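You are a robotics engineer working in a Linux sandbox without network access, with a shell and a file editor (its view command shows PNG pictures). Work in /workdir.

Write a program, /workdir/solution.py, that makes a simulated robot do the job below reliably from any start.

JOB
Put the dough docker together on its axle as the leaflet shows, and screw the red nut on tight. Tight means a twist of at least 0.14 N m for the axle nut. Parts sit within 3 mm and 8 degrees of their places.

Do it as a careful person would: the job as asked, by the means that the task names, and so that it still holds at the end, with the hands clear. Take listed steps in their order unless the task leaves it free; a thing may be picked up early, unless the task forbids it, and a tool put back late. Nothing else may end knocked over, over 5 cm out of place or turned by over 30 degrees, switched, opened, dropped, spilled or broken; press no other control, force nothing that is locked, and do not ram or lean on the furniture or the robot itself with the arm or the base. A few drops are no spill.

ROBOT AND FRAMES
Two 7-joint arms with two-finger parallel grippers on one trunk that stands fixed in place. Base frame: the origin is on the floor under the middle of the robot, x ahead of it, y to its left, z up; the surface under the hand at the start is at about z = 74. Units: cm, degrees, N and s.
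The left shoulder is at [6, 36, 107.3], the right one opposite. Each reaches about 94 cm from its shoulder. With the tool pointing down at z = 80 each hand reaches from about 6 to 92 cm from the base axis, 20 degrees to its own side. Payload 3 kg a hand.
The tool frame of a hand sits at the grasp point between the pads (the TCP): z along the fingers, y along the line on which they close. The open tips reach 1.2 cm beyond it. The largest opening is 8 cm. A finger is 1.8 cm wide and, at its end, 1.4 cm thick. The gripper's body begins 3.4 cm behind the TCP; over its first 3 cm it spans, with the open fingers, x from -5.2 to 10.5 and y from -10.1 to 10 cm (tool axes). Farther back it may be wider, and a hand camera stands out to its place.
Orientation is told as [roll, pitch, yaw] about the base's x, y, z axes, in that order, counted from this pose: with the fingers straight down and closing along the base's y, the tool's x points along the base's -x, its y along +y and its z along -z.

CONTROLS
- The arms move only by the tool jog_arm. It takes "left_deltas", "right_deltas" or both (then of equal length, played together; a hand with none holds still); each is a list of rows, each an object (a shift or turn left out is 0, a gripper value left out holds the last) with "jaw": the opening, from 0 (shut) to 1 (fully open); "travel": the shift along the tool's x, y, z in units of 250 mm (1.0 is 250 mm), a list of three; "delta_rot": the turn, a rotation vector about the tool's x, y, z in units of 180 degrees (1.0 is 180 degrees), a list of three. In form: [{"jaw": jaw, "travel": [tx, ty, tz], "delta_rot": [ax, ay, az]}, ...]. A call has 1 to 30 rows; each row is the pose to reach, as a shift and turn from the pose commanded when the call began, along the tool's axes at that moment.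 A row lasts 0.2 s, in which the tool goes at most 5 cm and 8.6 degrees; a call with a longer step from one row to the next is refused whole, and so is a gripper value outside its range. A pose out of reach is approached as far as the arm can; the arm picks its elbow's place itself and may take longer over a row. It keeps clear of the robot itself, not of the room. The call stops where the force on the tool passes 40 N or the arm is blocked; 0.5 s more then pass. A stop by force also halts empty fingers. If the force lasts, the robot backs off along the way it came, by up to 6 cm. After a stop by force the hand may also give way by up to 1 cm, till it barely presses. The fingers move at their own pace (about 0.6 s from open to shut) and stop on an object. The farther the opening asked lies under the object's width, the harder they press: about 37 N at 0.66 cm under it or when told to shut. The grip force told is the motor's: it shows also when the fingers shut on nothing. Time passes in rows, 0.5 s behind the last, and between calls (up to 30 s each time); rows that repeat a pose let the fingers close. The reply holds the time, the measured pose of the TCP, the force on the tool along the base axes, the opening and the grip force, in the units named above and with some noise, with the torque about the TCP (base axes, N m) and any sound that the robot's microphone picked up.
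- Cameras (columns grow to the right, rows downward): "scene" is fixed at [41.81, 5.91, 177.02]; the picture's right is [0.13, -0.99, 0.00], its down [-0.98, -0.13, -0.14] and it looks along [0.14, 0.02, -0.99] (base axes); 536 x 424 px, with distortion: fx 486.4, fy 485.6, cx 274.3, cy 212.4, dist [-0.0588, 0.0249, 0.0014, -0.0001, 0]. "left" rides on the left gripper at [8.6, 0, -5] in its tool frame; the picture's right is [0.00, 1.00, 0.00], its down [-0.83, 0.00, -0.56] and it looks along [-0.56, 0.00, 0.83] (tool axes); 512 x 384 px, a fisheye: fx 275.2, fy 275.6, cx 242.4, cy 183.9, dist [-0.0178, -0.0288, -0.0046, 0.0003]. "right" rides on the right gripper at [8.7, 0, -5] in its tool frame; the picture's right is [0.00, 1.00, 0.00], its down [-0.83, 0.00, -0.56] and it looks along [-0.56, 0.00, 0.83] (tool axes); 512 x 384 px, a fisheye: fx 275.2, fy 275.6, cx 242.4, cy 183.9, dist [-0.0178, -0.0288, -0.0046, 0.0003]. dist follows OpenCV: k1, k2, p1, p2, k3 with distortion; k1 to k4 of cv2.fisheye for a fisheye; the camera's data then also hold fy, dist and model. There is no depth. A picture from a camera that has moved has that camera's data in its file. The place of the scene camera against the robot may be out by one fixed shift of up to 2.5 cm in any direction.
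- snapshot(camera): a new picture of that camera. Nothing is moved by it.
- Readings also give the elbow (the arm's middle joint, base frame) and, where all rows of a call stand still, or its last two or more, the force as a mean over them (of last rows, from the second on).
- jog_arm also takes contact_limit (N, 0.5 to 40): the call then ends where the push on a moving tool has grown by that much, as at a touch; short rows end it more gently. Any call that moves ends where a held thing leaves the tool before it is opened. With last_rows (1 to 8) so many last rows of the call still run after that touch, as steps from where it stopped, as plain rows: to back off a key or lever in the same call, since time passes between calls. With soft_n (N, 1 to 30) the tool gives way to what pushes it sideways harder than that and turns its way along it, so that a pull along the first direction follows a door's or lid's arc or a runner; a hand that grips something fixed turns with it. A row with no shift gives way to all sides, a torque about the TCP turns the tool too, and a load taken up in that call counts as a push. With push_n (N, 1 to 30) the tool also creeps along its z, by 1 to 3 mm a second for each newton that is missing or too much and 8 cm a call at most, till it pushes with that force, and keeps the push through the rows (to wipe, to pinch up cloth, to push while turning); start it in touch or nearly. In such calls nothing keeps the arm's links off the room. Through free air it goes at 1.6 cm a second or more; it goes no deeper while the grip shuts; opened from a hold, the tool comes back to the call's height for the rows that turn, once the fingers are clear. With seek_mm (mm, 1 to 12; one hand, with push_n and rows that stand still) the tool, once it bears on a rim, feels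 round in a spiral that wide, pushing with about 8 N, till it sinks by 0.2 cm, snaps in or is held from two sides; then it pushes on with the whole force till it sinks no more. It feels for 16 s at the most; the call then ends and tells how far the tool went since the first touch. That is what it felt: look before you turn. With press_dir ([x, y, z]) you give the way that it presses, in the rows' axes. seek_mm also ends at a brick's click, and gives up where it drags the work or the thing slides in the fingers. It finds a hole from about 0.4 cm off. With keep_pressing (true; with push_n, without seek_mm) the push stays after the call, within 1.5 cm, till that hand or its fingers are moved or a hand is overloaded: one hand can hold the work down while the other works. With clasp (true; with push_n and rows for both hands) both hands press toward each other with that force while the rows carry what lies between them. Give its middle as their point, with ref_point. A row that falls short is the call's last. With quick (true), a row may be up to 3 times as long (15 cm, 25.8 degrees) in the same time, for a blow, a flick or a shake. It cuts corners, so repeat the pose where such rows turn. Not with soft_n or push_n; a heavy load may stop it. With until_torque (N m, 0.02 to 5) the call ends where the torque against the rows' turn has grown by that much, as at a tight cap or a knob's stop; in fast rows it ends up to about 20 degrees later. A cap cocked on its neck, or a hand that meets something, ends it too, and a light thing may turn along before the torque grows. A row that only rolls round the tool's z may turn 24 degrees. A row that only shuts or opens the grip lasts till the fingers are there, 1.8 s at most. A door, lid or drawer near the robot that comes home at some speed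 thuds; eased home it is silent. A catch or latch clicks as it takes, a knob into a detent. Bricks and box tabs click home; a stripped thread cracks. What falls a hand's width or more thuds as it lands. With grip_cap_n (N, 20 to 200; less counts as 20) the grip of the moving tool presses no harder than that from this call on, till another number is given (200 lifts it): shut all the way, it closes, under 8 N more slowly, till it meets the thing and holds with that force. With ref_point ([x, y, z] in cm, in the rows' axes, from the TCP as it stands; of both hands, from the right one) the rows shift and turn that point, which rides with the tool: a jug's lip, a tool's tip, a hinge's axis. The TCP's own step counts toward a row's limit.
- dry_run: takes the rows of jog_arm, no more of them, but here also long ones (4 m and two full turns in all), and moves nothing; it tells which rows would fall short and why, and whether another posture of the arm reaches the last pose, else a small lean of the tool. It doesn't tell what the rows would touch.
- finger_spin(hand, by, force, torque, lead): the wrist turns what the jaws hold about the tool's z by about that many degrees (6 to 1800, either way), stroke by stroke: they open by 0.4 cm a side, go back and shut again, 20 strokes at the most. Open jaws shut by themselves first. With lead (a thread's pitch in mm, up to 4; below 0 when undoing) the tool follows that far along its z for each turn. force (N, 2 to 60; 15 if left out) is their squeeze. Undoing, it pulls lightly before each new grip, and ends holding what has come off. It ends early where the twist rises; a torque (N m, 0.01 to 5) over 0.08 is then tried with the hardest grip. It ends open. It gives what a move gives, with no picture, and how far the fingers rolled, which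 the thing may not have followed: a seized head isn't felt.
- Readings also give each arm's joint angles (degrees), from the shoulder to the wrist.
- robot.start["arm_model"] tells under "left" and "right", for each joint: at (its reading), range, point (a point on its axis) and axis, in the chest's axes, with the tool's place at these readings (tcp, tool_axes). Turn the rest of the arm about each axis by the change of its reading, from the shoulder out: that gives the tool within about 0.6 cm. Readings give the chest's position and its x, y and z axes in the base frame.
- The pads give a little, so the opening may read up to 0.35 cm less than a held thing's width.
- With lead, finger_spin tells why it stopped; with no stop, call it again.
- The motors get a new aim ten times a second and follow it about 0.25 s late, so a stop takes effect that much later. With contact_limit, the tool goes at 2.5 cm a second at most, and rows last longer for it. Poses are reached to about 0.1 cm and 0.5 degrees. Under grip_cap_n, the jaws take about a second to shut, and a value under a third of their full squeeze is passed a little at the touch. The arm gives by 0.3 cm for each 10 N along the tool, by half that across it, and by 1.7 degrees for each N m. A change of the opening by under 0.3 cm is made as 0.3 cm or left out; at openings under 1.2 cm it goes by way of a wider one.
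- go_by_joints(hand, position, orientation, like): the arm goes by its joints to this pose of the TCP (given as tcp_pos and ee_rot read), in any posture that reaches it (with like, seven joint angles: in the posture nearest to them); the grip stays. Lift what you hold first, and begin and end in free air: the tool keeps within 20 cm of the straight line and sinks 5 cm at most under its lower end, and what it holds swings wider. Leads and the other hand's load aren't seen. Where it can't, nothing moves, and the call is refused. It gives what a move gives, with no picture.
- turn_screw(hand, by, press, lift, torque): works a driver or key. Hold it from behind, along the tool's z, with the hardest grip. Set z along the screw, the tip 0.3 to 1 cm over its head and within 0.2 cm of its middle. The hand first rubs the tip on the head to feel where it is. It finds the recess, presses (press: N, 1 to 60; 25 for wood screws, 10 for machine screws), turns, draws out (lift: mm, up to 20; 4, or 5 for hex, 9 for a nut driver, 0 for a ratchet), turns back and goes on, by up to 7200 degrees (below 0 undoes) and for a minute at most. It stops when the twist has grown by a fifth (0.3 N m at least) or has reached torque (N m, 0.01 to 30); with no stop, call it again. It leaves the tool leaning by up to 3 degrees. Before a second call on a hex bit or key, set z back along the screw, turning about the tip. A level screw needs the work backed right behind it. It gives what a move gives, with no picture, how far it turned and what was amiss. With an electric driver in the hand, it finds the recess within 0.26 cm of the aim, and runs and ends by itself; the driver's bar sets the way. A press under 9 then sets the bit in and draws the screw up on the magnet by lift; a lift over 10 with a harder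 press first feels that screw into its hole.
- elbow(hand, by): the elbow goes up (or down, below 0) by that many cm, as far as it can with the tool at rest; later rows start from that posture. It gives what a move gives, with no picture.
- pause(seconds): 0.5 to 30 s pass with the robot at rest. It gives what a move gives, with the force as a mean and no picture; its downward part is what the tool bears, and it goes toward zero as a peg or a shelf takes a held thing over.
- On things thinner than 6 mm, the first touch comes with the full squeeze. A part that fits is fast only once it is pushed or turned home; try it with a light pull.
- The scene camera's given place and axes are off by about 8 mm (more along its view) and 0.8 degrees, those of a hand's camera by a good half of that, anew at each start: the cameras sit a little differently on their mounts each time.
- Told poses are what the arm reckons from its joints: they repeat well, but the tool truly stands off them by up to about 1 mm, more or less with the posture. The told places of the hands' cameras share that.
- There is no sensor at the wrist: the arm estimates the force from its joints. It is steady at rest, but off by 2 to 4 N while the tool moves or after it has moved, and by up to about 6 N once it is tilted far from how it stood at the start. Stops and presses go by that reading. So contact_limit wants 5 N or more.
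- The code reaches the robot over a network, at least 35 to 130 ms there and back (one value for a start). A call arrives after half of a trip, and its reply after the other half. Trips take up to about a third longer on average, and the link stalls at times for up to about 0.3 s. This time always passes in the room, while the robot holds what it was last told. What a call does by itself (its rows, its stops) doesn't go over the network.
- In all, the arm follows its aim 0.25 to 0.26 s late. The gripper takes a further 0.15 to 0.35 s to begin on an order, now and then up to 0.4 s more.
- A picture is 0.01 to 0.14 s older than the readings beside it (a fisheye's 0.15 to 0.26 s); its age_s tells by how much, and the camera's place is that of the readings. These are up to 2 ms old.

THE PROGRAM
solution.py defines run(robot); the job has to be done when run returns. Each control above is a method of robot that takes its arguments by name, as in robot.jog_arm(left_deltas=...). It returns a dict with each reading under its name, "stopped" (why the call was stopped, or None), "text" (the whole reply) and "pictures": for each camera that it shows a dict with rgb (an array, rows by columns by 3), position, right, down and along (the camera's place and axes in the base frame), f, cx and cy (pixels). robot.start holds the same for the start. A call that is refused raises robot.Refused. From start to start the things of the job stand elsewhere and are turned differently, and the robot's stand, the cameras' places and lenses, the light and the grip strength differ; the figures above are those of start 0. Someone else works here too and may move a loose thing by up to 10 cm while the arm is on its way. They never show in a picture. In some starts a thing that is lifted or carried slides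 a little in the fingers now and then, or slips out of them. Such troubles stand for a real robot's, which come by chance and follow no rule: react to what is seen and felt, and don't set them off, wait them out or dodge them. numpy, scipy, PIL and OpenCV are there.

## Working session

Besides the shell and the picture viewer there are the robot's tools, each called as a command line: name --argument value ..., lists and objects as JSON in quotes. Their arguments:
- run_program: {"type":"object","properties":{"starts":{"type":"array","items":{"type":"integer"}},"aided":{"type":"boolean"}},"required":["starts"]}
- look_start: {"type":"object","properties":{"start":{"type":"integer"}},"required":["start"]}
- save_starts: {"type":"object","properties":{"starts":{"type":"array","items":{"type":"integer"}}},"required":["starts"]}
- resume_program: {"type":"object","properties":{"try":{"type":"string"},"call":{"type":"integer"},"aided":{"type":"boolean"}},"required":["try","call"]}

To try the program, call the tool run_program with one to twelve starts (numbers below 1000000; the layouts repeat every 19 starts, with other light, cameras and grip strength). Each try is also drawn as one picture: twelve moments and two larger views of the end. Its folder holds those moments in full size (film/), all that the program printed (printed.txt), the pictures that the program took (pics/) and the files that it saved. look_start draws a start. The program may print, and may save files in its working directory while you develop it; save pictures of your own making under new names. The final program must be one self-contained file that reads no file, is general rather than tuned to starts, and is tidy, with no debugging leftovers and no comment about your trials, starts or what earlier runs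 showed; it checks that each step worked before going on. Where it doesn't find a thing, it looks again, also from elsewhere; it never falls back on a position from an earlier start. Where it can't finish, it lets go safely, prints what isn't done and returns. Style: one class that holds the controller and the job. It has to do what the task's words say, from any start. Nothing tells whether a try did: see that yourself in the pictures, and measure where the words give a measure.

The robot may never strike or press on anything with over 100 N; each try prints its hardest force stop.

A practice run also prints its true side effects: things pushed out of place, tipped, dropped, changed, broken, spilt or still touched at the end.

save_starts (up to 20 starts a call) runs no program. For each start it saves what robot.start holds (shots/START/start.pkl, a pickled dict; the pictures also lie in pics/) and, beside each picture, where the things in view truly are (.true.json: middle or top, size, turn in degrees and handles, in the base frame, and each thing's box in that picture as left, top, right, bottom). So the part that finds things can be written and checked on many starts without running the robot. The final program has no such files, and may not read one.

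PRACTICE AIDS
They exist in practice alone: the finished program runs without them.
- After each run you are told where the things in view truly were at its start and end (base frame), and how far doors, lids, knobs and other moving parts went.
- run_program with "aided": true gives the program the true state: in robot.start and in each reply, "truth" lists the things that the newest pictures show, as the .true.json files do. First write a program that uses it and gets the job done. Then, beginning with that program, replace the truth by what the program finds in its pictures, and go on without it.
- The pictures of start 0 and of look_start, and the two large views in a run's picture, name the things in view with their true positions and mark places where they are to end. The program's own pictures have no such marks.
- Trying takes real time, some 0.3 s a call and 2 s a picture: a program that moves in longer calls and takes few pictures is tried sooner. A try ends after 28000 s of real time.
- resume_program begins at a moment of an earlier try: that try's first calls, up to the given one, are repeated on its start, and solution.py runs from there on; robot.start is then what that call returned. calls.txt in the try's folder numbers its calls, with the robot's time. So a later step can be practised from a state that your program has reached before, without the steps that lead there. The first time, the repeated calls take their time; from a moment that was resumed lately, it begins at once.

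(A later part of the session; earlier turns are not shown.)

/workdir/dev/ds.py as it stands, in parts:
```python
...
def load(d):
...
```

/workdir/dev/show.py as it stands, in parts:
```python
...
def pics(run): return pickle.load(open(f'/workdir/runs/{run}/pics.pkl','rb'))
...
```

run_program --starts '[300,301,302,303,304,305,306,307,308,309]'

```text
start 300: the program ran to its end; ended at 995 s after 632 calls; force stops 0; side effects: none; picture: runs/032_start300/film.png
truly, at the start (base frame, cm): end disc middle [74.3, -3.0, 74.4], turned -42.0 degrees; pin wheel middle [70.1, 13.1, 74.6], turned 126.0 degrees; wheel spacer middle [56.7, 21.5, 74.5], turned 39.0 degrees; pin wheel middle [65.4, 44.3, 74.6], turned 5.0 degrees; wheel spacer middle [45.5, -11.7, 74.5], turned 96.0 degrees; pin wheel middle [36.7, 20.0, 74.6], turned 173.0 degrees; wheel spacer middle [53.6, 2.4, 74.5], turned 89.0 degrees; pin wheel middle [58.4, 32.4, 74.6], turned -96.0 degrees; wheel spacer middle [71.5, 5.9, 74.5], turned 35.0 degrees; pin wheel middle [71.1, 25.3, 74.6], turned -102.0 degrees; end disc middle [51.4, 19.6, 74.4], turned -15.0 degrees; axle nut middle [45.5, -4.9, 74.9], turned 166.0 degrees; docker frame middle [63.3, 3.6, 82.8], turned -90.0 degrees; stone spring middle [55.3, -26.5, 74.8], turned -90.0 degrees; crank washer middle [62.3, -26.5, 74.2], turned -90.0 degrees
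truly, at the end (base frame, cm): end disc middle [63.3, 11.0, 87.7], turned -73.0 degrees; pin wheel middle [63.3, 11.0, 78.0], turned -166.0 degrees; pin wheel middle [63.3, 11.0, 84.5], turned 15.0 degrees; pin wheel middle [63.2, 11.0, 86.7], turned -165.0 degrees; wheel spacer middle [63.3, 11.0, 83.4], turned 70.0 degrees; pin wheel middle [63.3, 11.0, 80.2], turned -75.0 degrees; wheel spacer middle [63.2, 11.0, 85.6], turned 175.0 degrees; pin wheel middle [63.3, 11.0, 82.3], turned -74.0 degrees; end disc middle [63.3, 11.0, 77.0], turned 15.0 degrees; axle nut middle [63.3, 11.0, 89.1], turned 116.0 degrees; stone casing middle [63.8, -33.5, 76.6], turned -90.0 degrees; bed stone middle [55.3, -33.5, 74.8], turned -90.0 degrees; stone spring middle [55.3, -26.5, 74.8], turned -90.0 degrees; cork pad middle [55.3, -41.5, 74.4], turned -90.0 degrees; runner stone middle [63.3, -42.2, 75.0], turned -90.0 degrees; crank washer middle [62.3, -26.5, 74.2], turned -90.0 degrees

start 301: the program ran to its end; ended at 1065 s after 663 calls; force stops 0; side effects: none; picture: runs/032_start301/film.png
truly, at the start (base frame, cm): end disc middle [71.1, 15.9, 74.4], turned -110.0 degrees; pin wheel middle [45.9, 7.9, 74.6], turned 166.0 degrees; wheel spacer middle [73.4, -4.9, 74.5], turned -16.0 degrees; pin wheel middle [61.7, 9.4, 74.6], turned -40.0 degrees; wheel spacer middle [59.6, -29.2, 74.5], turned -19.0 degrees; pin wheel middle [57.9, 28.8, 74.6], turned -175.0 degrees; wheel spacer middle [42.6, -9.5, 74.5], turned -120.0 degrees; pin wheel middle [70.5, -16.2, 74.6], turned 58.0 degrees; wheel spacer middle [62.6, -21.3, 74.5], turned -98.0 degrees; pin wheel middle [74.5, 25.9, 74.6], turned 133.0 degrees; end disc middle [70.2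, 35.0, 74.4], turned 161.0 degrees; axle nut middle [53.6, -3.6, 74.9], turned 139.0 degrees; docker frame middle [63.3, -6.4, 82.8], turned -90.0 degrees; stone spring middle [55.3, -36.5, 74.8], turned -90.0 degrees; crank washer middle [62.3, -36.5, 74.2], turned -90.0 degrees
truly, at the end (base frame, cm): end disc middle [63.3, 1.0, 87.7], turned -78.0 degrees; pin wheel middle [63.3, 1.0, 78.0], turned 104.0 degrees; pin wheel middle [63.3, 1.0, 84.5], turned 76.0 degrees; pin wheel middle [63.3, 1.0, 80.2], turned -171.0 degrees; pin wheel middle [63.3, 1.0, 86.7], turned -166.0 degrees; pin wheel middle [63.3, 1.0, 82.3], turned 167.0 degrees; end disc middle [63.3, 1.0, 77.0], turned 170.0 degrees; axle nut middle [63.3, 1.0, 89.1], turned 159.0 degrees; stone spring middle [55.3, -36.5, 74.8], turned -90.0 degrees; stone casing middle [63.8, -43.5, 76.6], turned -90.0 degrees; bed stone middle [55.3, -43.5, 74.8], turned -90.0 degrees; crank washer middle [62.3, -36.5, 74.2], turned -90.0 degrees; crank nut middle [70.3, -36.0, 74.9], turned -90.0 degrees; cork pad middle [55.3, -51.5, 74.4], turned -90.0 degrees; docker frame middle [63.3, -6.4, 82.8], turned -90.0 degrees; runner stone middle [63.3, -52.2, 75.0], turned -90.0 degrees

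start 302: the program ran to its end; ended at 2791 s after 2083 calls; force stops 0; side effects: none; picture: runs/032_start302/film.png
truly, at the start (base frame, cm): end disc middle [65.3, 17.8, 74.4], turned -137.0 degrees; pin wheel middle [62.6, 26.0, 74.6], turned 105.0 degrees; wheel spacer middle [54.7, 1.9, 74.5], turned 11.0 degrees; pin wheel middle [35.1, 10.9, 74.6], turned -175.0 degrees; pin wheel middle [53.9, 23.9, 74.6], turned 171.0 degrees; wheel spacer middle [44.0, 4.0, 74.5], turned -158.0 degrees; pin wheel middle [60.9, 36.4, 74.6], turned -38.0 degrees; wheel spacer middle [68.5, -17.1, 74.5], turned 34.0 degrees; pin wheel middle [75.0, 31.5, 74.6], turned 154.0 degrees; end disc middle [74.4, -12.6, 74.4], turned -73.0 degrees; axle nut middle [76.0, 3.4, 74.9], turned 40.0 degrees; docker frame middle [63.3, -1.4, 82.8], turned -90.0 degrees; stone spring middle [55.3, -31.5, 74.8], turned -90.0 degrees
truly, at the end (base frame, cm): end disc middle [66.0, 7.5, 77.1], turned -98.0 degrees; pin wheel middle [44.6, 9.3, 74.6], turned 113.0 degrees; wheel spacer middle [78.9, 12.3, 74.5], turned 127.0 degrees; pin wheel middle [63.8, 7.0, 82.4], turned 97.0 degrees; wheel spacer middle [64.3, 7.0, 83.4], turned -79.0 degrees; pin wheel middle [61.7, 7.1, 78.6], turned -179.0 degrees; wheel spacer middle [62.2, 7.1, 79.6], turned -102.0 degrees; pin wheel middle [80.5, -5.8, 74.6], turned -106.0 degrees; wheel spacer middle [63.3, 7.0, 81.5], turned -40.0 degrees; pin wheel middle [62.8, 7.1, 80.5], turned 165.0 degrees; end disc middle [61.2, 7.2, 77.7], turned -97.0 degrees; axle nut middle [76.0, 3.4, 74.9], turned 40.0 degrees; stone casing middle [63.8, -38.5, 76.6], turned -90.0 degrees; stone spring middle [55.3, -31.5,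 74.8], turned -90.0 degrees; bed stone middle [55.3, -38.5, 74.8], turned -90.0 degrees; crank washer middle [62.3, -31.5, 74.2], turned -90.0 degrees
Stopped: the disc could not be put on the axle. Not done: disc, nut.

start 303: the program ran to its end; ended at 994 s after 606 calls; force stops 0; side effects: none; picture: runs/032_start303/film.png
truly, at the start (base frame, cm): end disc middle [54.4, 0.1, 74.4], turned 132.0 degrees; pin wheel middle [56.5, -21.2, 74.6], turned -96.0 degrees; wheel spacer middle [71.4, -13.7, 74.5], turned 50.0 degrees; pin wheel middle [46.3, 6.0, 74.6], turned 177.0 degrees; wheel spacer middle [70.5, -5.1, 74.5], turned 156.0 degrees; pin wheel middle [69.5, 19.0, 74.6], turned -169.0 degrees; wheel spacer middle [47.2, -10.2, 74.5], turned -66.0 degrees; pin wheel middle [56.5, 24.3, 74.6], turned 160.0 degrees; wheel spacer middle [49.7, -26.9, 74.5], turned 45.0 degrees; pin wheel middle [77.1, 8.2, 74.6], turned 141.0 degrees; end disc middle [77.9, 23.5, 74.4], turned 151.0 degrees; axle nut middle [52.3, -12.8, 74.9], turned 21.0 degrees; docker frame middle [63.3, -6.4, 82.8], turned -90.0 degrees; stone spring middle [55.3, -36.5, 74.8], turned -90.0 degrees; crank washer middle [62.3, -36.5, 74.2], turned -90.0 degrees; stone casing middle [63.8, -43.5, 76.6], turned -90.0 degrees
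truly, at the end (base frame, cm): end disc middle [63.3, 0.9, 87.7], turned 120.0 degrees; pin wheel middle [63.3, 1.0, 86.7], turned -135.0 degrees; wheel spacer middle [63.3, 0.9, 85.6], turned -162.0 degrees; pin wheel middle [63.3, 0.9, 78.0], turned -136.0 degrees; pin wheel middle [63.3, 0.9, 82.3], turned -136.0 degrees; pin wheel middle [63.3, 0.9, 84.5], turned -166.0 degrees; pin wheel middle [63.3, 0.9, 80.2], turned 165.0 degrees; end disc middle [63.3, 0.9, 77.0], turned 179.0 degrees; axle nut middle [63.3, 1.0, 89.1], turned -19.0 degrees; stone spring middle [55.3, -36.5, 74.8], turned -90.0 degrees; stone casing middle [63.8, -43.5, 76.6], turned -90.0 degrees; bed stone middle [55.3, -43.5, 74.8], turned -90.0 degrees; crank washer middle [62.3, -36.5, 74.2], turned -90.0 degrees; crank nut middle [70.3, -36.0, 74.9], turned -90.0 degrees; cork pad middle [55.3, -51.5, 74.4], turned -90.0 degrees; docker frame middle [63.3, -6.4, 82.8], turned -90.0 degrees

start 304: the program ran to its end; ended at 922 s after 577 calls; force stops 0; side effects: none; picture: runs/032_start304/film.png
truly, at the start (base frame, cm): end disc middle [69.5, 10.7, 74.4], turned -173.0 degrees; pin wheel middle [51.6, -20.1, 74.6], turned -120.0 degrees; wheel spacer middle [56.2, 12.1, 74.5], turned 8.0 degrees; pin wheel middle [49.7, 29.7, 74.6], turned -41.0 degrees; wheel spacer middle [57.5, 8.5, 74.5], turned 13.0 degrees; pin wheel middle [49.8, 11.3, 74.6], turned 67.0 degrees; wheel spacer middle [54.3, -7.0, 74.5], turned -157.0 degrees; pin wheel middle [61.1, 17.9, 74.6], turned 85.0 degrees; wheel spacer middle [74.3, -6.7, 74.5], turned -58.0 degrees; pin wheel middle [73.1, 2.0, 74.6], turned 48.0 degrees; end disc middle [72.9, 30.1, 74.4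], turned -106.0 degrees; axle nut middle [53.2, -11.3, 74.9], turned -172.0 degrees; docker frame middle [63.3, -6.4, 82.8], turned -90.0 degrees; crank nut middle [70.3, -36.0, 74.9], turned -90.0 degrees; dough docker leaflet middle [91.7, -5.5, 87.3], turned -93.0 degrees; crank washer middle [62.3, -36.5, 74.2], turned -90.0 degrees
truly, at the end (base frame, cm): end disc middle [63.3, 1.0, 87.7], turned -108.0 degrees; pin wheel middle [63.3, 1.0, 82.3], turned -135.0 degrees; wheel spacer middle [63.3, 1.0, 81.2], turned 45.0 degrees; pin wheel middle [63.3, 1.0, 86.7], turned -48.0 degrees; wheel spacer middle [63.3, 1.0, 79.1], turned 54.0 degrees; pin wheel middle [63.3, 1.0, 78.0], turned 101.0 degrees; wheel spacer middle [63.3, 1.0, 83.4], turned 166.0 degrees; pin wheel middle [63.3, 1.0, 80.2], turned 105.0 degrees; wheel spacer middle [63.3, 1.0, 85.6], turned 149.0 degrees; pin wheel middle [63.3, 1.0, 84.5], turned 75.0 degrees; end disc middle [63.3, 1.0, 77.0], turned -96.0 degrees; axle nut middle [63.3, 1.0, 89.1], turned -116.0 degrees; stone spring middle [55.3, -36.5, 74.8], turned -90.0 degrees; stone casing middle [63.8, -43.5, 76.6], turned -90.0 degrees; bed stone middle [55.3, -43.5, 74.8], turned -90.0 degrees; crank washer middle [62.3, -36.5, 74.2], turned -90.0 degrees

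start 305: the program ran to its end; ended at 893 s after 573 calls; force stops 0; side effects: none; picture: runs/032_start305/film.png
truly, at the start (base frame, cm): end disc middle [43.6, -0.9, 74.4], turned -177.0 degrees; pin wheel middle [60.7, 32.2, 74.6], turned -173.0 degrees; wheel spacer middle [71.6, -17.1, 74.5], turned 122.0 degrees; pin wheel middle [65.8, 9.7, 74.6], turned 141.0 degrees; wheel spacer middle [68.9, -2.0, 74.5], turned 13.0 degrees; pin wheel middle [46.6, 14.2, 74.6], turned 87.0 degrees; wheel spacer middle [76.4, -9.2, 74.5], turned 68.0 degrees; pin wheel middle [50.7, -8.6, 74.6], turned -10.0 degrees; wheel spacer middle [57.1, -25.3, 74.5], turned -80.0 degrees; pin wheel middle [75.9, 7.0, 74.6], turned 2.0 degrees; end disc middle [63.8, 20.2, 74.4], turned 73.0 degrees; axle nut middle [54.5, 9.6, 74.9], turned -41.0 degrees; docker frame middle [63.3, -6.4, 82.8], turned -90.0 degrees; stone spring middle [55.3, -36.5, 74.8], turned -90.0 degrees; crank washer middle [62.3, -36.5, 74.2], turned -90.0 degrees; stone casing middle [63.8, -43.5, 76.6], turned -90.0 degrees
truly, at the end (base frame, cm): end disc middle [63.3, 0.9, 77.0], turned 134.0 degrees; pin wheel middle [63.3, 1.0, 78.0], turned -165.0 degrees; pin wheel middle [63.3, 1.0, 86.7], turned 104.0 degrees; pin wheel middle [63.3, 1.0, 84.5], turned 135.0 degrees; pin wheel middle [63.3, 1.0, 80.2], turned -43.0 degrees; pin wheel middle [63.3, 0.9, 82.3], turned 15.0 degrees; end disc middle [63.3, 1.0, 87.7], turned 105.0 degrees; axle nut middle [63.3, 1.0, 89.1], turned -1.0 degrees; stone spring middle [55.3, -36.5, 74.8], turned -90.0 degrees; stone casing middle [63.8, -43.5, 76.6], turned -90.0 degrees; bed stone middle [55.3, -43.5, 74.8],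 turned -90.0 degrees; crank washer middle [62.3, -36.5, 74.2], turned -90.0 degrees; crank nut middle [70.3, -36.0, 74.9], turned -90.0 degrees; cork pad middle [55.3, -51.5, 74.4], turned -90.0 degrees; docker frame middle [63.3, -6.4, 82.8], turned -90.0 degrees; runner stone middle [63.3, -52.2, 75.0], turned -90.0 degrees

start 306: the program ran to its end; ended at 999 s after 618 calls; force stops 0; side effects: none; picture: runs/032_start306/film.png
truly, at the start (base frame, cm): end disc middle [54.0, 2.4, 74.4], turned -73.0 degrees; pin wheel middle [42.5, 18.9, 74.6], turned -43.0 degrees; wheel spacer middle [52.8, -24.9, 74.5], turned -173.0 degrees; pin wheel middle [49.3, -8.6, 74.6], turned -133.0 degrees; wheel spacer middle [59.4, -2.6, 74.5], turned 132.0 degrees; pin wheel middle [77.8, 2.0, 74.6], turned -173.0 degrees; wheel spacer middle [55.6, -20.6, 74.5], turned -127.0 degrees; pin wheel middle [71.7, 37.5, 74.6], turned 47.0 degrees; wheel spacer middle [84.7, -14.2, 74.5], turned -47.0 degrees; pin wheel middle [68.4, 17.3, 74.6], turned 14.0 degrees; end disc middle [84.2, 13.6, 74.4], turned 128.0 degrees; axle nut middle [56.8, -11.1, 74.9], turned -178.0 degrees; docker frame middle [68.3, -1.4, 82.8], turned -90.0 degrees; stone spring middle [60.3, -31.5, 74.8], turned -90.0 degrees; stone casing middle [68.8, -38.5, 76.6], turned -90.0 degrees; bed stone middle [60.3, -38.5, 74.8], turned -90.0 degrees
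truly, at the end (base frame, cm): end disc middle [68.3, 6.0, 87.7], turned -124.0 degrees; pin wheel middle [68.3, 6.0, 84.5], turned -15.0 degrees; pin wheel middle [68.3, 6.0, 78.0], turned -82.0 degrees; pin wheel middle [68.3, 6.0, 86.7], turned -13.0 degrees; pin wheel middle [68.3, 6.0, 80.2], turned 46.0 degrees; pin wheel middle [68.3, 6.0, 82.3], turned 77.0 degrees; end disc middle [68.3, 6.0, 77.0], turned 151.0 degrees; axle nut middle [68.3, 6.0, 89.1], turned 143.0 degrees; stone spring middle [60.3, -31.5, 74.8], turned -90.0 degrees; bed stone middle [60.3, -38.5, 74.8], turned -90.0 degrees; stone casing middle [68.8, -38.5, 76.6], turned -90.0 degrees; cork pad middle [60.3, -46.5, 74.4], turned -90.0 degrees; crank washer middle [67.3, -31.5, 74.2], turned -90.0 degrees; runner stone middle [68.3, -47.2, 75.0], turned -90.0 degrees; crank nut middle [75.3, -31.0, 74.9], turned -90.0 degrees

start 307: the program ran to its end; ended at 2405 s after 1864 calls; force stops 0; side effects: dd disc1 on the floor; picture: runs/032_start307/film.png
truly, at the start (base frame, cm): end disc middle [43.2, -20.8, 74.4], turned -57.0 degrees; pin wheel middle [49.9, -4.2, 74.6], turned -146.0 degrees; wheel spacer middle [54.0, -24.1, 74.5], turned -134.0 degrees; pin wheel middle [76.7, 0.8, 74.6], turned 164.0 degrees; wheel spacer middle [68.9, -17.8, 74.5], turned 135.0 degrees; pin wheel middle [64.6, 23.7, 74.6], turned 52.0 degrees; wheel spacer middle [55.1, 12.6, 74.5], turned -52.0 degrees; pin wheel middle [54.5, 21.1, 74.6], turned 13.0 degrees; wheel spacer middle [71.5, -23.0, 74.5], turned 13.0 degrees; pin wheel middle [71.7, 14.5, 74.6], turned -155.0 degrees; end disc middle [79.4, 19.1, 74.4], turned -156.0 degrees; axle nut middle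 [53.5, 5.6, 74.9], turned 173.0 degrees; docker frame middle [63.3, -6.3, 82.8], turned -90.0 degrees; stone spring middle [55.3, -36.5, 74.8], turned -90.0 degrees; crank washer middle [62.3, -36.5, 74.2], turned -90.0 degrees; bed stone middle [55.3, -43.5, 74.8], turned -90.0 degrees
truly, at the end (base frame, cm): end disc middle [63.4, 1.0, 77.0], turned -87.0 degrees; pin wheel middle [63.3, 1.0, 80.2], turned 165.0 degrees; pin wheel middle [63.3, 1.0, 86.7], turned -165.0 degrees; wheel spacer middle [63.3, 1.0, 85.6], turned 15.0 degrees; pin wheel middle [63.3, 1.0, 78.0], turned 78.0 degrees; pin wheel middle [63.3, 1.0, 82.3], turned 45.0 degrees; pin wheel middle [63.3, 1.0, 84.5], turned -135.0 degrees; axle nut middle [53.5, 5.6, 74.9], turned 173.0 degrees; stone spring middle [55.3, -36.5, 74.8], turned -90.0 degrees; stone casing middle [63.8, -43.5, 76.6], turned -90.0 degrees; bed stone middle [55.3, -43.5, 74.8], turned -90.0 degrees; crank washer middle [62.3, -36.5, 74.2], turned -90.0 degrees; crank nut middle [70.3, -36.0, 74.9], turned -90.0 degrees; cork pad middle [55.3, -51.5, 74.4], turned -90.0 degrees; docker frame middle [63.3, -6.4, 82.8], turned -90.0 degrees; runner stone middle [63.3, -52.2, 75.0], turned -90.0 degrees
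Stopped: the disc could not be put on the axle. Not done: disc, nut.

start 308: the program ran to its end; ended at 953 s after 609 calls; force stops 0; side effects: none; picture: runs/032_start308/film.png
truly, at the start (base frame, cm): end disc middle [53.7, 2.0, 74.4], turned -28.0 degrees; pin wheel middle [51.7, -5.4, 74.6], turned 164.0 degrees; wheel spacer middle [73.8, -12.4, 74.5], turned -132.0 degrees; pin wheel middle [73.9, 3.0, 74.6], turned 45.0 degrees; wheel spacer middle [55.0, -29.8, 74.5], turned -91.0 degrees; pin wheel middle [60.7, 11.2, 74.6], turned -47.0 degrees; wheel spacer middle [41.6, -15.0, 74.5], turned 164.0 degrees; pin wheel middle [47.0, 7.6, 74.6], turned -9.0 degrees; wheel spacer middle [80.1, 5.7, 74.5], turned 171.0 degrees; pin wheel middle [80.5, 25.2, 74.6], turned -159.0 degrees; end disc middle [58.2, 22.1, 74.4], turned 134.0 degrees; axle nut middle [48.0, -29.0, 74.9], turned -49.0 degrees; docker frame middle [63.3, -6.4, 82.8], turned -90.0 degrees; stone spring middle [55.3, -36.5, 74.8], turned -90.0 degrees; crank washer middle [62.3, -36.5, 74.2], turned -90.0 degrees; stone casing middle [63.8, -43.5, 76.6], turned -90.0 degrees
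truly, at the end (base frame, cm): end disc middle [63.3, 1.0, 87.7], turned 9.0 degrees; pin wheel middle [63.3, 1.0, 82.3], turned 136.0 degrees; pin wheel middle [63.3, 1.0, 84.5], turned -16.0 degrees; pin wheel middle [63.3, 1.0, 86.7], turned -15.0 degrees; pin wheel middle [63.3, 1.0, 80.2], turned 45.0 degrees; pin wheel middle [63.3, 1.0, 78.0], turned -135.0 degrees; end disc middle [63.3, 1.0, 77.0], turned 154.0 degrees; axle nut middle [63.3, 1.0, 89.1], turned -8.0 degrees; stone spring middle [55.3, -36.5, 74.8], turned -90.0 degrees; stone casing middle [63.8, -43.5, 76.6], turned -90.0 degrees; bed stone middle [55.3, -43.5, 74.8], turned -90.0 degrees; crank washer middle [62.3, -36.5, 74.2], turned -90.0 degrees; crank nut middle [70.3, -36.0, 74.9], turned -90.0 degrees; cork pad middle [55.3, -51.5, 74.4], turned -90.0 degrees; docker frame middle [63.3, -6.4, 82.8], turned -90.0 degrees; runner stone middle [63.3, -52.2, 75.0], turned -90.0 degrees

start 309: the program ran to its end; ended at 1111 s after 700 calls; force stops 0; side effects: none; picture: runs/032_start309/film.png
truly, at the start (base frame, cm): end disc middle [64.7, 10.7, 74.4], turned -119.0 degrees; pin wheel middle [56.1, 12.3, 74.6], turned 84.0 degrees; wheel spacer middle [74.2, -29.2, 74.5], turned -83.0 degrees; pin wheel middle [69.8, 29.8, 74.6], turned 168.0 degrees; wheel spacer middle [64.8, -17.6, 74.5], turned 48.0 degrees; pin wheel middle [85.9, -1.0, 74.6], turned 65.0 degrees; wheel spacer middle [53.1, -12.3, 74.5], turned 4.0 degrees; pin wheel middle [85.2, 21.9, 74.6], turned 122.0 degrees; wheel spacer middle [66.8, -12.9, 74.5], turned 123.0 degrees; pin wheel middle [85.6, -9.4, 74.6], turned 77.0 degrees; end disc middle [61.9, -5.2, 74.4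], turned -143.0 degrees; axle nut middle [73.0, 12.5, 74.9], turned 122.0 degrees; docker frame middle [73.3, -6.4, 82.8], turned -90.0 degrees
truly, at the end (base frame, cm): end disc middle [73.3, 1.0, 77.0], turned 180.0 degrees; pin wheel middle [73.3, 1.0, 80.2], turned 105.0 degrees; pin wheel middle [73.3, 1.0, 78.0], turned -173.0 degrees; pin wheel middle [73.3, 1.0, 82.3], turned -45.0 degrees; pin wheel middle [73.3, 1.0, 86.7], turned 135.0 degrees; pin wheel middle [73.3, 1.0, 84.5], turned -45.0 degrees; end disc middle [73.3, 1.0, 87.7], turned -165.0 degrees; axle nut middle [73.3, 1.0, 89.1], turned 162.0 degrees; stone spring middle [65.3, -36.5, 74.8], turned -90.0 degrees; bed stone middle [65.3, -43.5, 74.8], turned -90.0 degrees; stone casing middle [73.8, -43.5, 76.6], turned -90.0 degrees; crank washer middle [72.3, -36.5, 74.2], turned -90.0 degrees; cork pad middle [65.3, -51.5, 74.4], turned -90.0 degrees
```

```bash
cd /workdir && export OMP_NUM_THREADS=1 OPENBLAS_NUM_THREADS=1; python dev/sum.py 032 2>&1 | cut -c1-600; grep -h " axle {" runs/032_start30[27]/log.txt | cut -c1-330;  awk '$1<=330' runs/032_start302/log.txt | grep -v "holds\|< approach\|> approach" | cut -c1-170 | tail -n +3 | head -70
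```

```text
300 calls 632 t 994 cpu 49.66 wall-elbow 22.3 F 8 top 0.94 spin 720 720 679! 2! | sd; sd; 11@602 seek 0.16  
301 calls 663 t 1065 cpu 53.73 wall-elbow 13.0 F 10 top 0.92 spin 720 720 679! 2! | 2@227 miss; 2@270 exam 0.0; sd; sd; 11@634 seek 0.00  
302 calls 2083 t 2791 cpu 151.02 wall-elbow 16.5 F 19 top 0.00 spin  | sd; 7@405 seek 0.32; 7@407 NOFIT; sd; 7@418 touch 0.54; 7@444 seek -0.05; 7@445 NOFIT; sd; 7@479 seek -0.03; 7@480 NOFIT; sd; 7@514 seek -0.01; 7@515 NOFIT; sd; 7@550 seek 0.00; 7@551 NOFIT; sd; 7@586 seek 0.00; 7@587 NOFIT; sd; 7@621 seek 5.39; 8@672 regain False; 8@708 exam 90.0; sd; 8@758 exam 0.0; 8@803 regain False; 8@842 exam 0.0; 8@886 regain False; 8@889 search; 8@938 exam 0.0; 10@1059 regain False; 10@1062 search; 10@1142 search; 10@1217 search; 10@1299 search; 10@1375 search; 10@1455 search; 10@1533 search; 10@161
303 calls 606 t 994 cpu 55.17 wall-elbow 14.1 F 7 top 0.95 spin 720 720 678! 22! | sd; sd; 11@577 seek 0.09  
304 calls 577 t 922 cpu 51.52 wall-elbow 13.9 F 12 top 0.94 spin 720 720 679! 2! | sd; 11@548 seek 0.38  
305 calls 573 t 893 cpu 51.97 wall-elbow 14.2 F 10 top 0.95 spin 720 720 679! 2! | sd; 11@545 seek 0.01  
306 calls 618 t 999 cpu 49.39 wall-elbow 18.2 F 14 top 0.96 spin 720 720 679! 2! | sd; sd; 11@588 seek 0.18  
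307 calls 1864 t 2405 cpu 159.08 wall-elbow 13.6 F 4 top 0.08 spin  | 0@161 SLIP z=94.86; 0@178 regain False; 0@181 search; sd; sd; 0@313 SLIP z=83.34; 0@313 miss; 0@316 search; 7@650 seek 3.68; sd; 10@753 search; 10@834 search; 10@912 search; 10@1003 search; 10@1082 search; 10@1156 search; 10@1233 search; 10@1311 search; 10@1389 search; 10@1472 search; 10@1551 search; 10@1625 search; 10@1705 search; 10@1785 search  Stopped: the disc could not be put on the axle. Not done: disc, nut.
308 calls 609 t 953 cpu 48.54 wall-elbow 13.5 F 5 top 0.95 spin 720 720 720 2! | sd; 0@183 miss; 11@530 search; 11@565 exam 0.0; 11@589 seek 0.51  
309 calls 700 t 1111 cpu 62.36 wall-elbow 13.5 F 10 top 0.95 spin 720 720 672! 2! | sd; sd; sd; 3@349 miss; sd; sd; 11@671 seek 0.33  
 128   160.7 axle {'left': array([63.34,  6.  ]), 'right': array([63.15,  6.13])} mount {'left': array([ 0.25, -0.02, -0.53, -0.01, -0.  ,  0.  ]), 'right': array([ 0.76, -0.17, -0.81, -0.01, -0.  , -0.01])}
 134   159.0 axle {'left': array([63.42,  1.01]), 'right': array([63.34,  1.01])} mount {'left': array([-0.19,  0.28, -0.05, -0.  , -0.  , -0.  ]), 'right': array([ 0.46,  0.1 , -0.68, -0.  ,  0.  , -0.  ])}
 128   160.7 parts [<wheel [74.78 31.75 74.  ]> <spacer [43.79  4.11 74.  ]> <nut [75.77  3.55 74.  ]> <wheel [34.76 11.01 74.  ]> <spacer [54.6   2.03 74.  ]> <spacer [6
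 128   160.7 > make_room
 128   160.7     = best_grasp -> <spacer [67.63 -2.63 74.  ] right [ 68.61  -2.63  75.6  180.   -20.  ] rel=-20 sure=True lean=0,0 direct=False cost=11.7>
 134   182.5     = best_grasp -> <spacer [67.61 -2.69 74.  ] right [ 68.6   -2.69  75.6  180.   -20.  ] rel=-20 sure=True lean=0,0 direct=False cost=11.6>
 134   182.5   > pick <spacer [67.61 -2.69 74.  ] right [ 68.6   -2.69  75.6  180.   -20.  ] rel=-20 sure=True lean=0,0 direct=False cost=11.6>
 137   190.3     = lower right 75.60 -> 0.00
 139   192.4   < pick True
 139   192.4   > set_down right -20
 148   208.2     = lower right 75.60 -> 0.00
 154   213.7     = best_grasp -> None
 154   213.7 > add_part disc
 154   213.7   = best_grasp -> <disc [ 74.36 -12.49  74.  ] right [ 74.36 -12.49  75.45  20.     0.  ] rel=0 sure=True lean=0,0 direct=True cost=0.5>
 154   213.7     = best_grasp -> <disc [ 74.36 -12.49  74.  ] right [ 74.36 -12.49  75.45  20.     0.  ] rel=0 sure=True lean=0,0 direct=True cost=0.5>
 165   227.2     = best_grasp -> <disc [ 74.32 -12.41  74.  ] right [ 74.32 -12.41  75.45  20.     0.  ] rel=0 sure=True lean=0,0 direct=True cost=0.0>
 165   227.2   > pick <disc [ 74.32 -12.41  74.  ] right [ 74.32 -12.41  75.45  20.     0.  ] rel=0 sure=True lean=0,0 direct=True cost=0.0>
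 168   233.9     = lower right 75.45 -> 0.00
 170   236.9   < pick True
 176   243.4   > thread_on right disc
 180   249.6     = lower right 86.60 15 -> 0.00
 181   250.8     ! jog_arm right  pos [63.07 6.08 86.61] w 4.78 {'heard': 'thud'}
 181   250.8   < thread_on True
 184   252.8   = top_score right disc -> 1.00
 184   252.8 > add_part wheel
 184   252.8   = best_grasp -> <wheel [53.63 24.14 74.  ] left [ 53.63  24.14  75.45 -24.08   0.  ] rel=0 sure=True lean=0,0 direct=True cost=0.5>
 184   252.8     = best_grasp -> <wheel [53.63 24.14 74.  ] left [ 53.63  24.14  75.45 -24.08   0.  ] rel=0 sure=True lean=0,0 direct=True cost=0.5>
 196   266.6     = best_grasp -> <wheel [53.95 23.95 74.  ] left [ 53.95  23.95  75.45 -24.33   0.  ] rel=0 sure=True lean=0,0 direct=True cost=0.0>
 196   266.6   > pick <wheel [53.95 23.95 74.  ] left [ 53.95  23.95  75.45 -24.33   0.  ] rel=0 sure=True lean=0,0 direct=True cost=0.0>
 199   273.3     = lower left 75.45 -> 0.00
 201   275.8   < pick True
 207   282.2   > thread_on left wheel
 211   288.4     = lower left 86.60 15 -> 0.00
 212   289.4   < thread_on True
 215   291.5   = top_score left wheel -> 0.92
 215   291.5 > add_part spacer
 215   291.5   = best_grasp -> <spacer [43.8   4.18 74.  ] left [ 43.8    4.18  75.45 -50.     0.  ] rel=0 sure=True lean=0,0 direct=True cost=0.5>
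 215   291.5     = best_grasp -> <spacer [43.8   4.18 74.  ] left [ 43.8    4.18  75.45 -50.     0.  ] rel=0 sure=True lean=0,0 direct=True cost=0.5>
 226   303.2     = best_grasp -> <spacer [43.95  4.06 74.  ] left [ 43.95   4.06  75.45 -50.     0.  ] rel=0 sure=True lean=0,0 direct=True cost=0.0>
 226   303.2   > pick <spacer [43.95  4.06 74.  ] left [ 43.95   4.06  75.45 -50.     0.  ] rel=0 sure=True lean=0,0 direct=True cost=0.0>
 229   309.9     = lower left 75.45 -> 0.00
 231   312.3   < pick True
 238   320.5   > thread_on left spacer
 242   326.7     = lower left 86.60 15 -> 0.00
 243   327.9   < thread_on True
 246   329.9   = top_score left spacer -> 1.00
 246   329.9 > add_part wheel
 246   329.9   = best_grasp -> <wheel [74.78 31.75 74.  ] left [ 74.78  31.75  75.45 -11.52   0.  ] rel=0 sure=True lean=0,0 direct=True cost=0.5>
 246   329.9     = best_grasp -> <wheel [74.78 31.75 74.  ] left [ 74.78  31.75  75.45 -11.52   0.  ] rel=0 sure=True lean=0,0 direct=True cost=0.5>
 255   338.7     = best_grasp -> <wheel [74.96 31.56 74.  ] left [ 74.96  31.56  75.45 -11.28   0.  ] rel=0 sure=True lean=0,0 direct=True cost=0.0>
 255   338.7   > pick <wheel [74.96 31.56 74.  ] left [ 74.96  31.56  75.45 -11.28   0.  ] rel=0 sure=True lean=0,0 direct=True cost=0.0>
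 258   345.4     = lower left 75.45 -> 0.00
 260   348.1   < pick True
 266   354.5   > thread_on left wheel
 270   361.1     = lower left 86.60 15 -> 0.00
 271   362.3   < thread_on True
 275   365.1   = top_score left wheel -> 0.93
 275   365.1 > add_part spacer
 275   365.1   = best_grasp -> <spacer [ 68.46 -16.93  74.  ] right [ 68.46 -16.93  75.45  70.     0.  ] rel=0 sure=True lean=0,0 direct=True cost=0.6>
 275   365.1     = best_grasp -> <spacer [ 68.46 -16.93  74.  ] right [ 68.46 -16.93  75.45  70.     0.  ] rel=0 sure=True lean=0,0 direct=True cost=0.6>
 292   387.0     = best_grasp -> <spacer [ 68.47 -16.9   74.  ] right [ 68.47 -16.9   75.45  70.     0.  ] rel=0 sure=True lean=0,0 direct=True cost=0.1>
 292   387.0   > pick <spacer [ 68.47 -16.9   74.  ] right [ 68.47 -16.9   75.45  70.     0.  ] rel=0 sure=True lean=0,0 direct=True cost=0.1>
 295   393.6     = lower right 75.45 -> 0.00
 297   395.8   < pick True
 303   403.5   > thread_on right spacer
 307   409.8     = lower right 86.60 15 -> 0.00
 308   410.9   < thread_on True
 311   413.0   = top_score right spacer -> 1.00
 311   413.0 > add_part wheel
 311   413.0   = best_grasp -> <wheel [34.95 11.32 74.  ] right [34.95 11.32 75.45 75.47  0.  ] rel=0 sure=True lean=0,0 direct=True cost=0.5>
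 311   413.0     = best_grasp -> <wheel [34.95 11.32 74.  ] right [34.95 11.32 75.45 75.47  0.  ] rel=0 sure=True lean=0,0 direct=True cost=0.5>
 321   426.0     = best_grasp -> <wheel [34.92 10.97 74.  ] right [34.92 10.97 75.45 80.42  0.  ] rel=0 sure=True lean=0,0 direct=True cost=0.2>
```

```bash
cd /workdir && export OMP_NUM_THREADS=1 OPENBLAS_NUM_THREADS=1; awk '$1>=321 && $1<=450' runs/032_start302/log.txt | grep -v "holds\|< approach\|> approach" | cut -c1-190; python - <<'EOF'
import pickle
P=pickle.load(open('runs/032_start302/pics.pkl','rb')); print([(p[0],p[1][0]) for p in P if 300<p[0]<700])
EOF
```

```text
 321   426.0     = best_grasp -> <wheel [34.92 10.97 74.  ] right [34.92 10.97 75.45 80.42  0.  ] rel=0 sure=True lean=0,0 direct=True cost=0.2>
 321   426.0   > pick <wheel [34.92 10.97 74.  ] right [34.92 10.97 75.45 80.42  0.  ] rel=0 sure=True lean=0,0 direct=True cost=0.2>
 324   432.6     = lower right 75.45 -> 0.00
 326   435.6   < pick True
 333   445.1   > thread_on right wheel
 337   451.3     = lower right 86.60 15 -> 0.00
 338   452.5   < thread_on True
 341   454.5   = top_score right wheel -> 0.96
 341   454.5 > add_part spacer
 341   454.5   = best_grasp -> <spacer [46.48 -4.87 74.  ] right [46.48 -4.87 75.45 50.    0.  ] rel=0 sure=True lean=0,0 direct=True cost=0.5>
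 341   454.5     = best_grasp -> <spacer [46.48 -4.87 74.  ] right [46.48 -4.87 75.45 50.    0.  ] rel=0 sure=True lean=0,0 direct=True cost=0.5>
 352   467.2     = best_grasp -> <spacer [46.62 -4.97 74.  ] right [46.62 -4.97 75.45 50.    0.  ] rel=0 sure=True lean=0,0 direct=True cost=0.0>
 352   467.2   > pick <spacer [46.62 -4.97 74.  ] right [46.62 -4.97 75.45 50.    0.  ] rel=0 sure=True lean=0,0 direct=True cost=0.0>
 355   473.9     = lower right 75.45 -> 0.00
 357   476.0   < pick True
 363   482.9   > thread_on right spacer
 367   489.1     = lower right 86.60 15 -> 0.00
 368   490.3   < thread_on True
 371   492.4   = top_score right spacer -> 1.00
 371   492.4 > add_part wheel
 371   492.4   = best_grasp -> <wheel [62.4  26.19 74.  ] left [ 62.4   26.19  75.45 -30.23   0.  ] rel=0 sure=True lean=0,0 direct=True cost=0.5>
 371   492.4     = best_grasp -> <wheel [62.4  26.19 74.  ] left [ 62.4   26.19  75.45 -30.23   0.  ] rel=0 sure=True lean=0,0 direct=True cost=0.5>
 388   512.9     = best_grasp -> <wheel [62.66 26.   74.  ] left [ 62.66  26.    75.45 -30.23   0.  ] rel=0 sure=True lean=0,0 direct=True cost=0.0>
 388   512.9   > pick <wheel [62.66 26.   74.  ] left [ 62.66  26.    75.45 -30.23   0.  ] rel=0 sure=True lean=0,0 direct=True cost=0.0>
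 391   519.5     = lower left 75.45 -> 0.00
 393   522.1   < pick True
 400   529.5   > thread_on left wheel
 403   533.3     ! jog_arm left row 7 (left hand): the force on the tool changed by as much as was asked pos [63.43 6.20 89.43] w 3.73 {}
 403   533.3     = lower left 86.60 15 -> 2.83
 404   550.3     ! jog_arm left  pos [63.25 6.31 89.09] w 3.71 {'the left tool went since the first touch': [-0.2, 0.12, -0.33]}
 405   551.3     = feel_for_axle left -> 0.32
 407   553.7     ! jog_arm left row 5 (left hand): the force on the tool changed by as much as was asked pos [63.37 6.24 89.12] w 3.72 {}
 407   553.7     = lower left 86.60 15 -> 2.52
 407   553.7   < thread_on False
 408   554.6   > set_down left 0
 418   568.4     ! jog_arm left row 10 (left hand): the force on the tool changed by as much as was asked pos [51.12 12.11 75.99] w 3.71 {}
 418   568.4     = lower left 75.45 -> 0.54
 424   573.8   = best_grasp -> <wheel [50.97 11.87 74.  ] left [ 50.97  11.87  75.45 -30.51   0.  ] rel=0 sure=True lean=0,0 direct=True cost=0.3>
 424   573.8     = best_grasp -> <wheel [50.97 11.87 74.  ] left [ 50.97  11.87  75.45 -30.51   0.  ] rel=0 sure=True lean=0,0 direct=True cost=0.3>
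 428   577.0     = best_grasp -> <wheel [50.96 11.88 74.  ] left [ 50.96  11.88  75.45 -30.59   0.  ] rel=0 sure=True lean=0,0 direct=True cost=0.0>
 428   577.0   > pick <wheel [50.96 11.88 74.  ] left [ 50.96  11.88  75.45 -30.59   0.  ] rel=0 sure=True lean=0,0 direct=True cost=0.0>
 431   583.8     = lower left 75.45 -> 0.00
 433   586.5   < pick True
 439   592.9   > thread_on left wheel
 442   596.2     ! jog_arm left row 6 (left hand): the force on the tool changed by as much as was asked pos [63.46 5.97 91.13] w 4.72 {}
 442   596.2     = lower left 86.60 15 -> 4.53
 443   613.4     ! jog_arm left  pos [63.04 6.33 91.18] w 4.71 {'the left tool went since the first touch': [-0.36, 0.32, 0.04]}
 444   614.5     = feel_for_axle left -> -0.05
 445   615.8     ! jog_arm left row 3 (left hand): the force on the tool changed by as much as was asked pos [63.50 5.97 91.12] w 4.72 {}
 445   615.8     = lower left 86.60 15 -> 4.52
 445   615.8   < thread_on False
 446   616.6   > set_down left 0
[(305, 'r'), (311, 'r'), (321, 'r'), (335, 'r'), (341, 'r'), (352, 'r'), (365, 'r'), (371, 'r'), (388, 'l'), (402, 'l'), (424, 'l'), (428, 'l'), (441, 'l'), (459, 'l'), (463, 'l'), (476, 'l'), (494, 'l'), (498, 'l'), (511, 'l'), (530, 'l'), (534, 'l'), (547, 'l'), (566, 'l'), (570, 'l'), (583, 'l'), (601, 'l'), (605, 'l'), (618, 'l'), (627, 'l'), (633, 'l'), (643, 'l'), (649, 'l'), (657, 'l'), (667, 'l'), (672, 'l'), (675, 'l'), (684, 'l'), (694, 'l')]
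```

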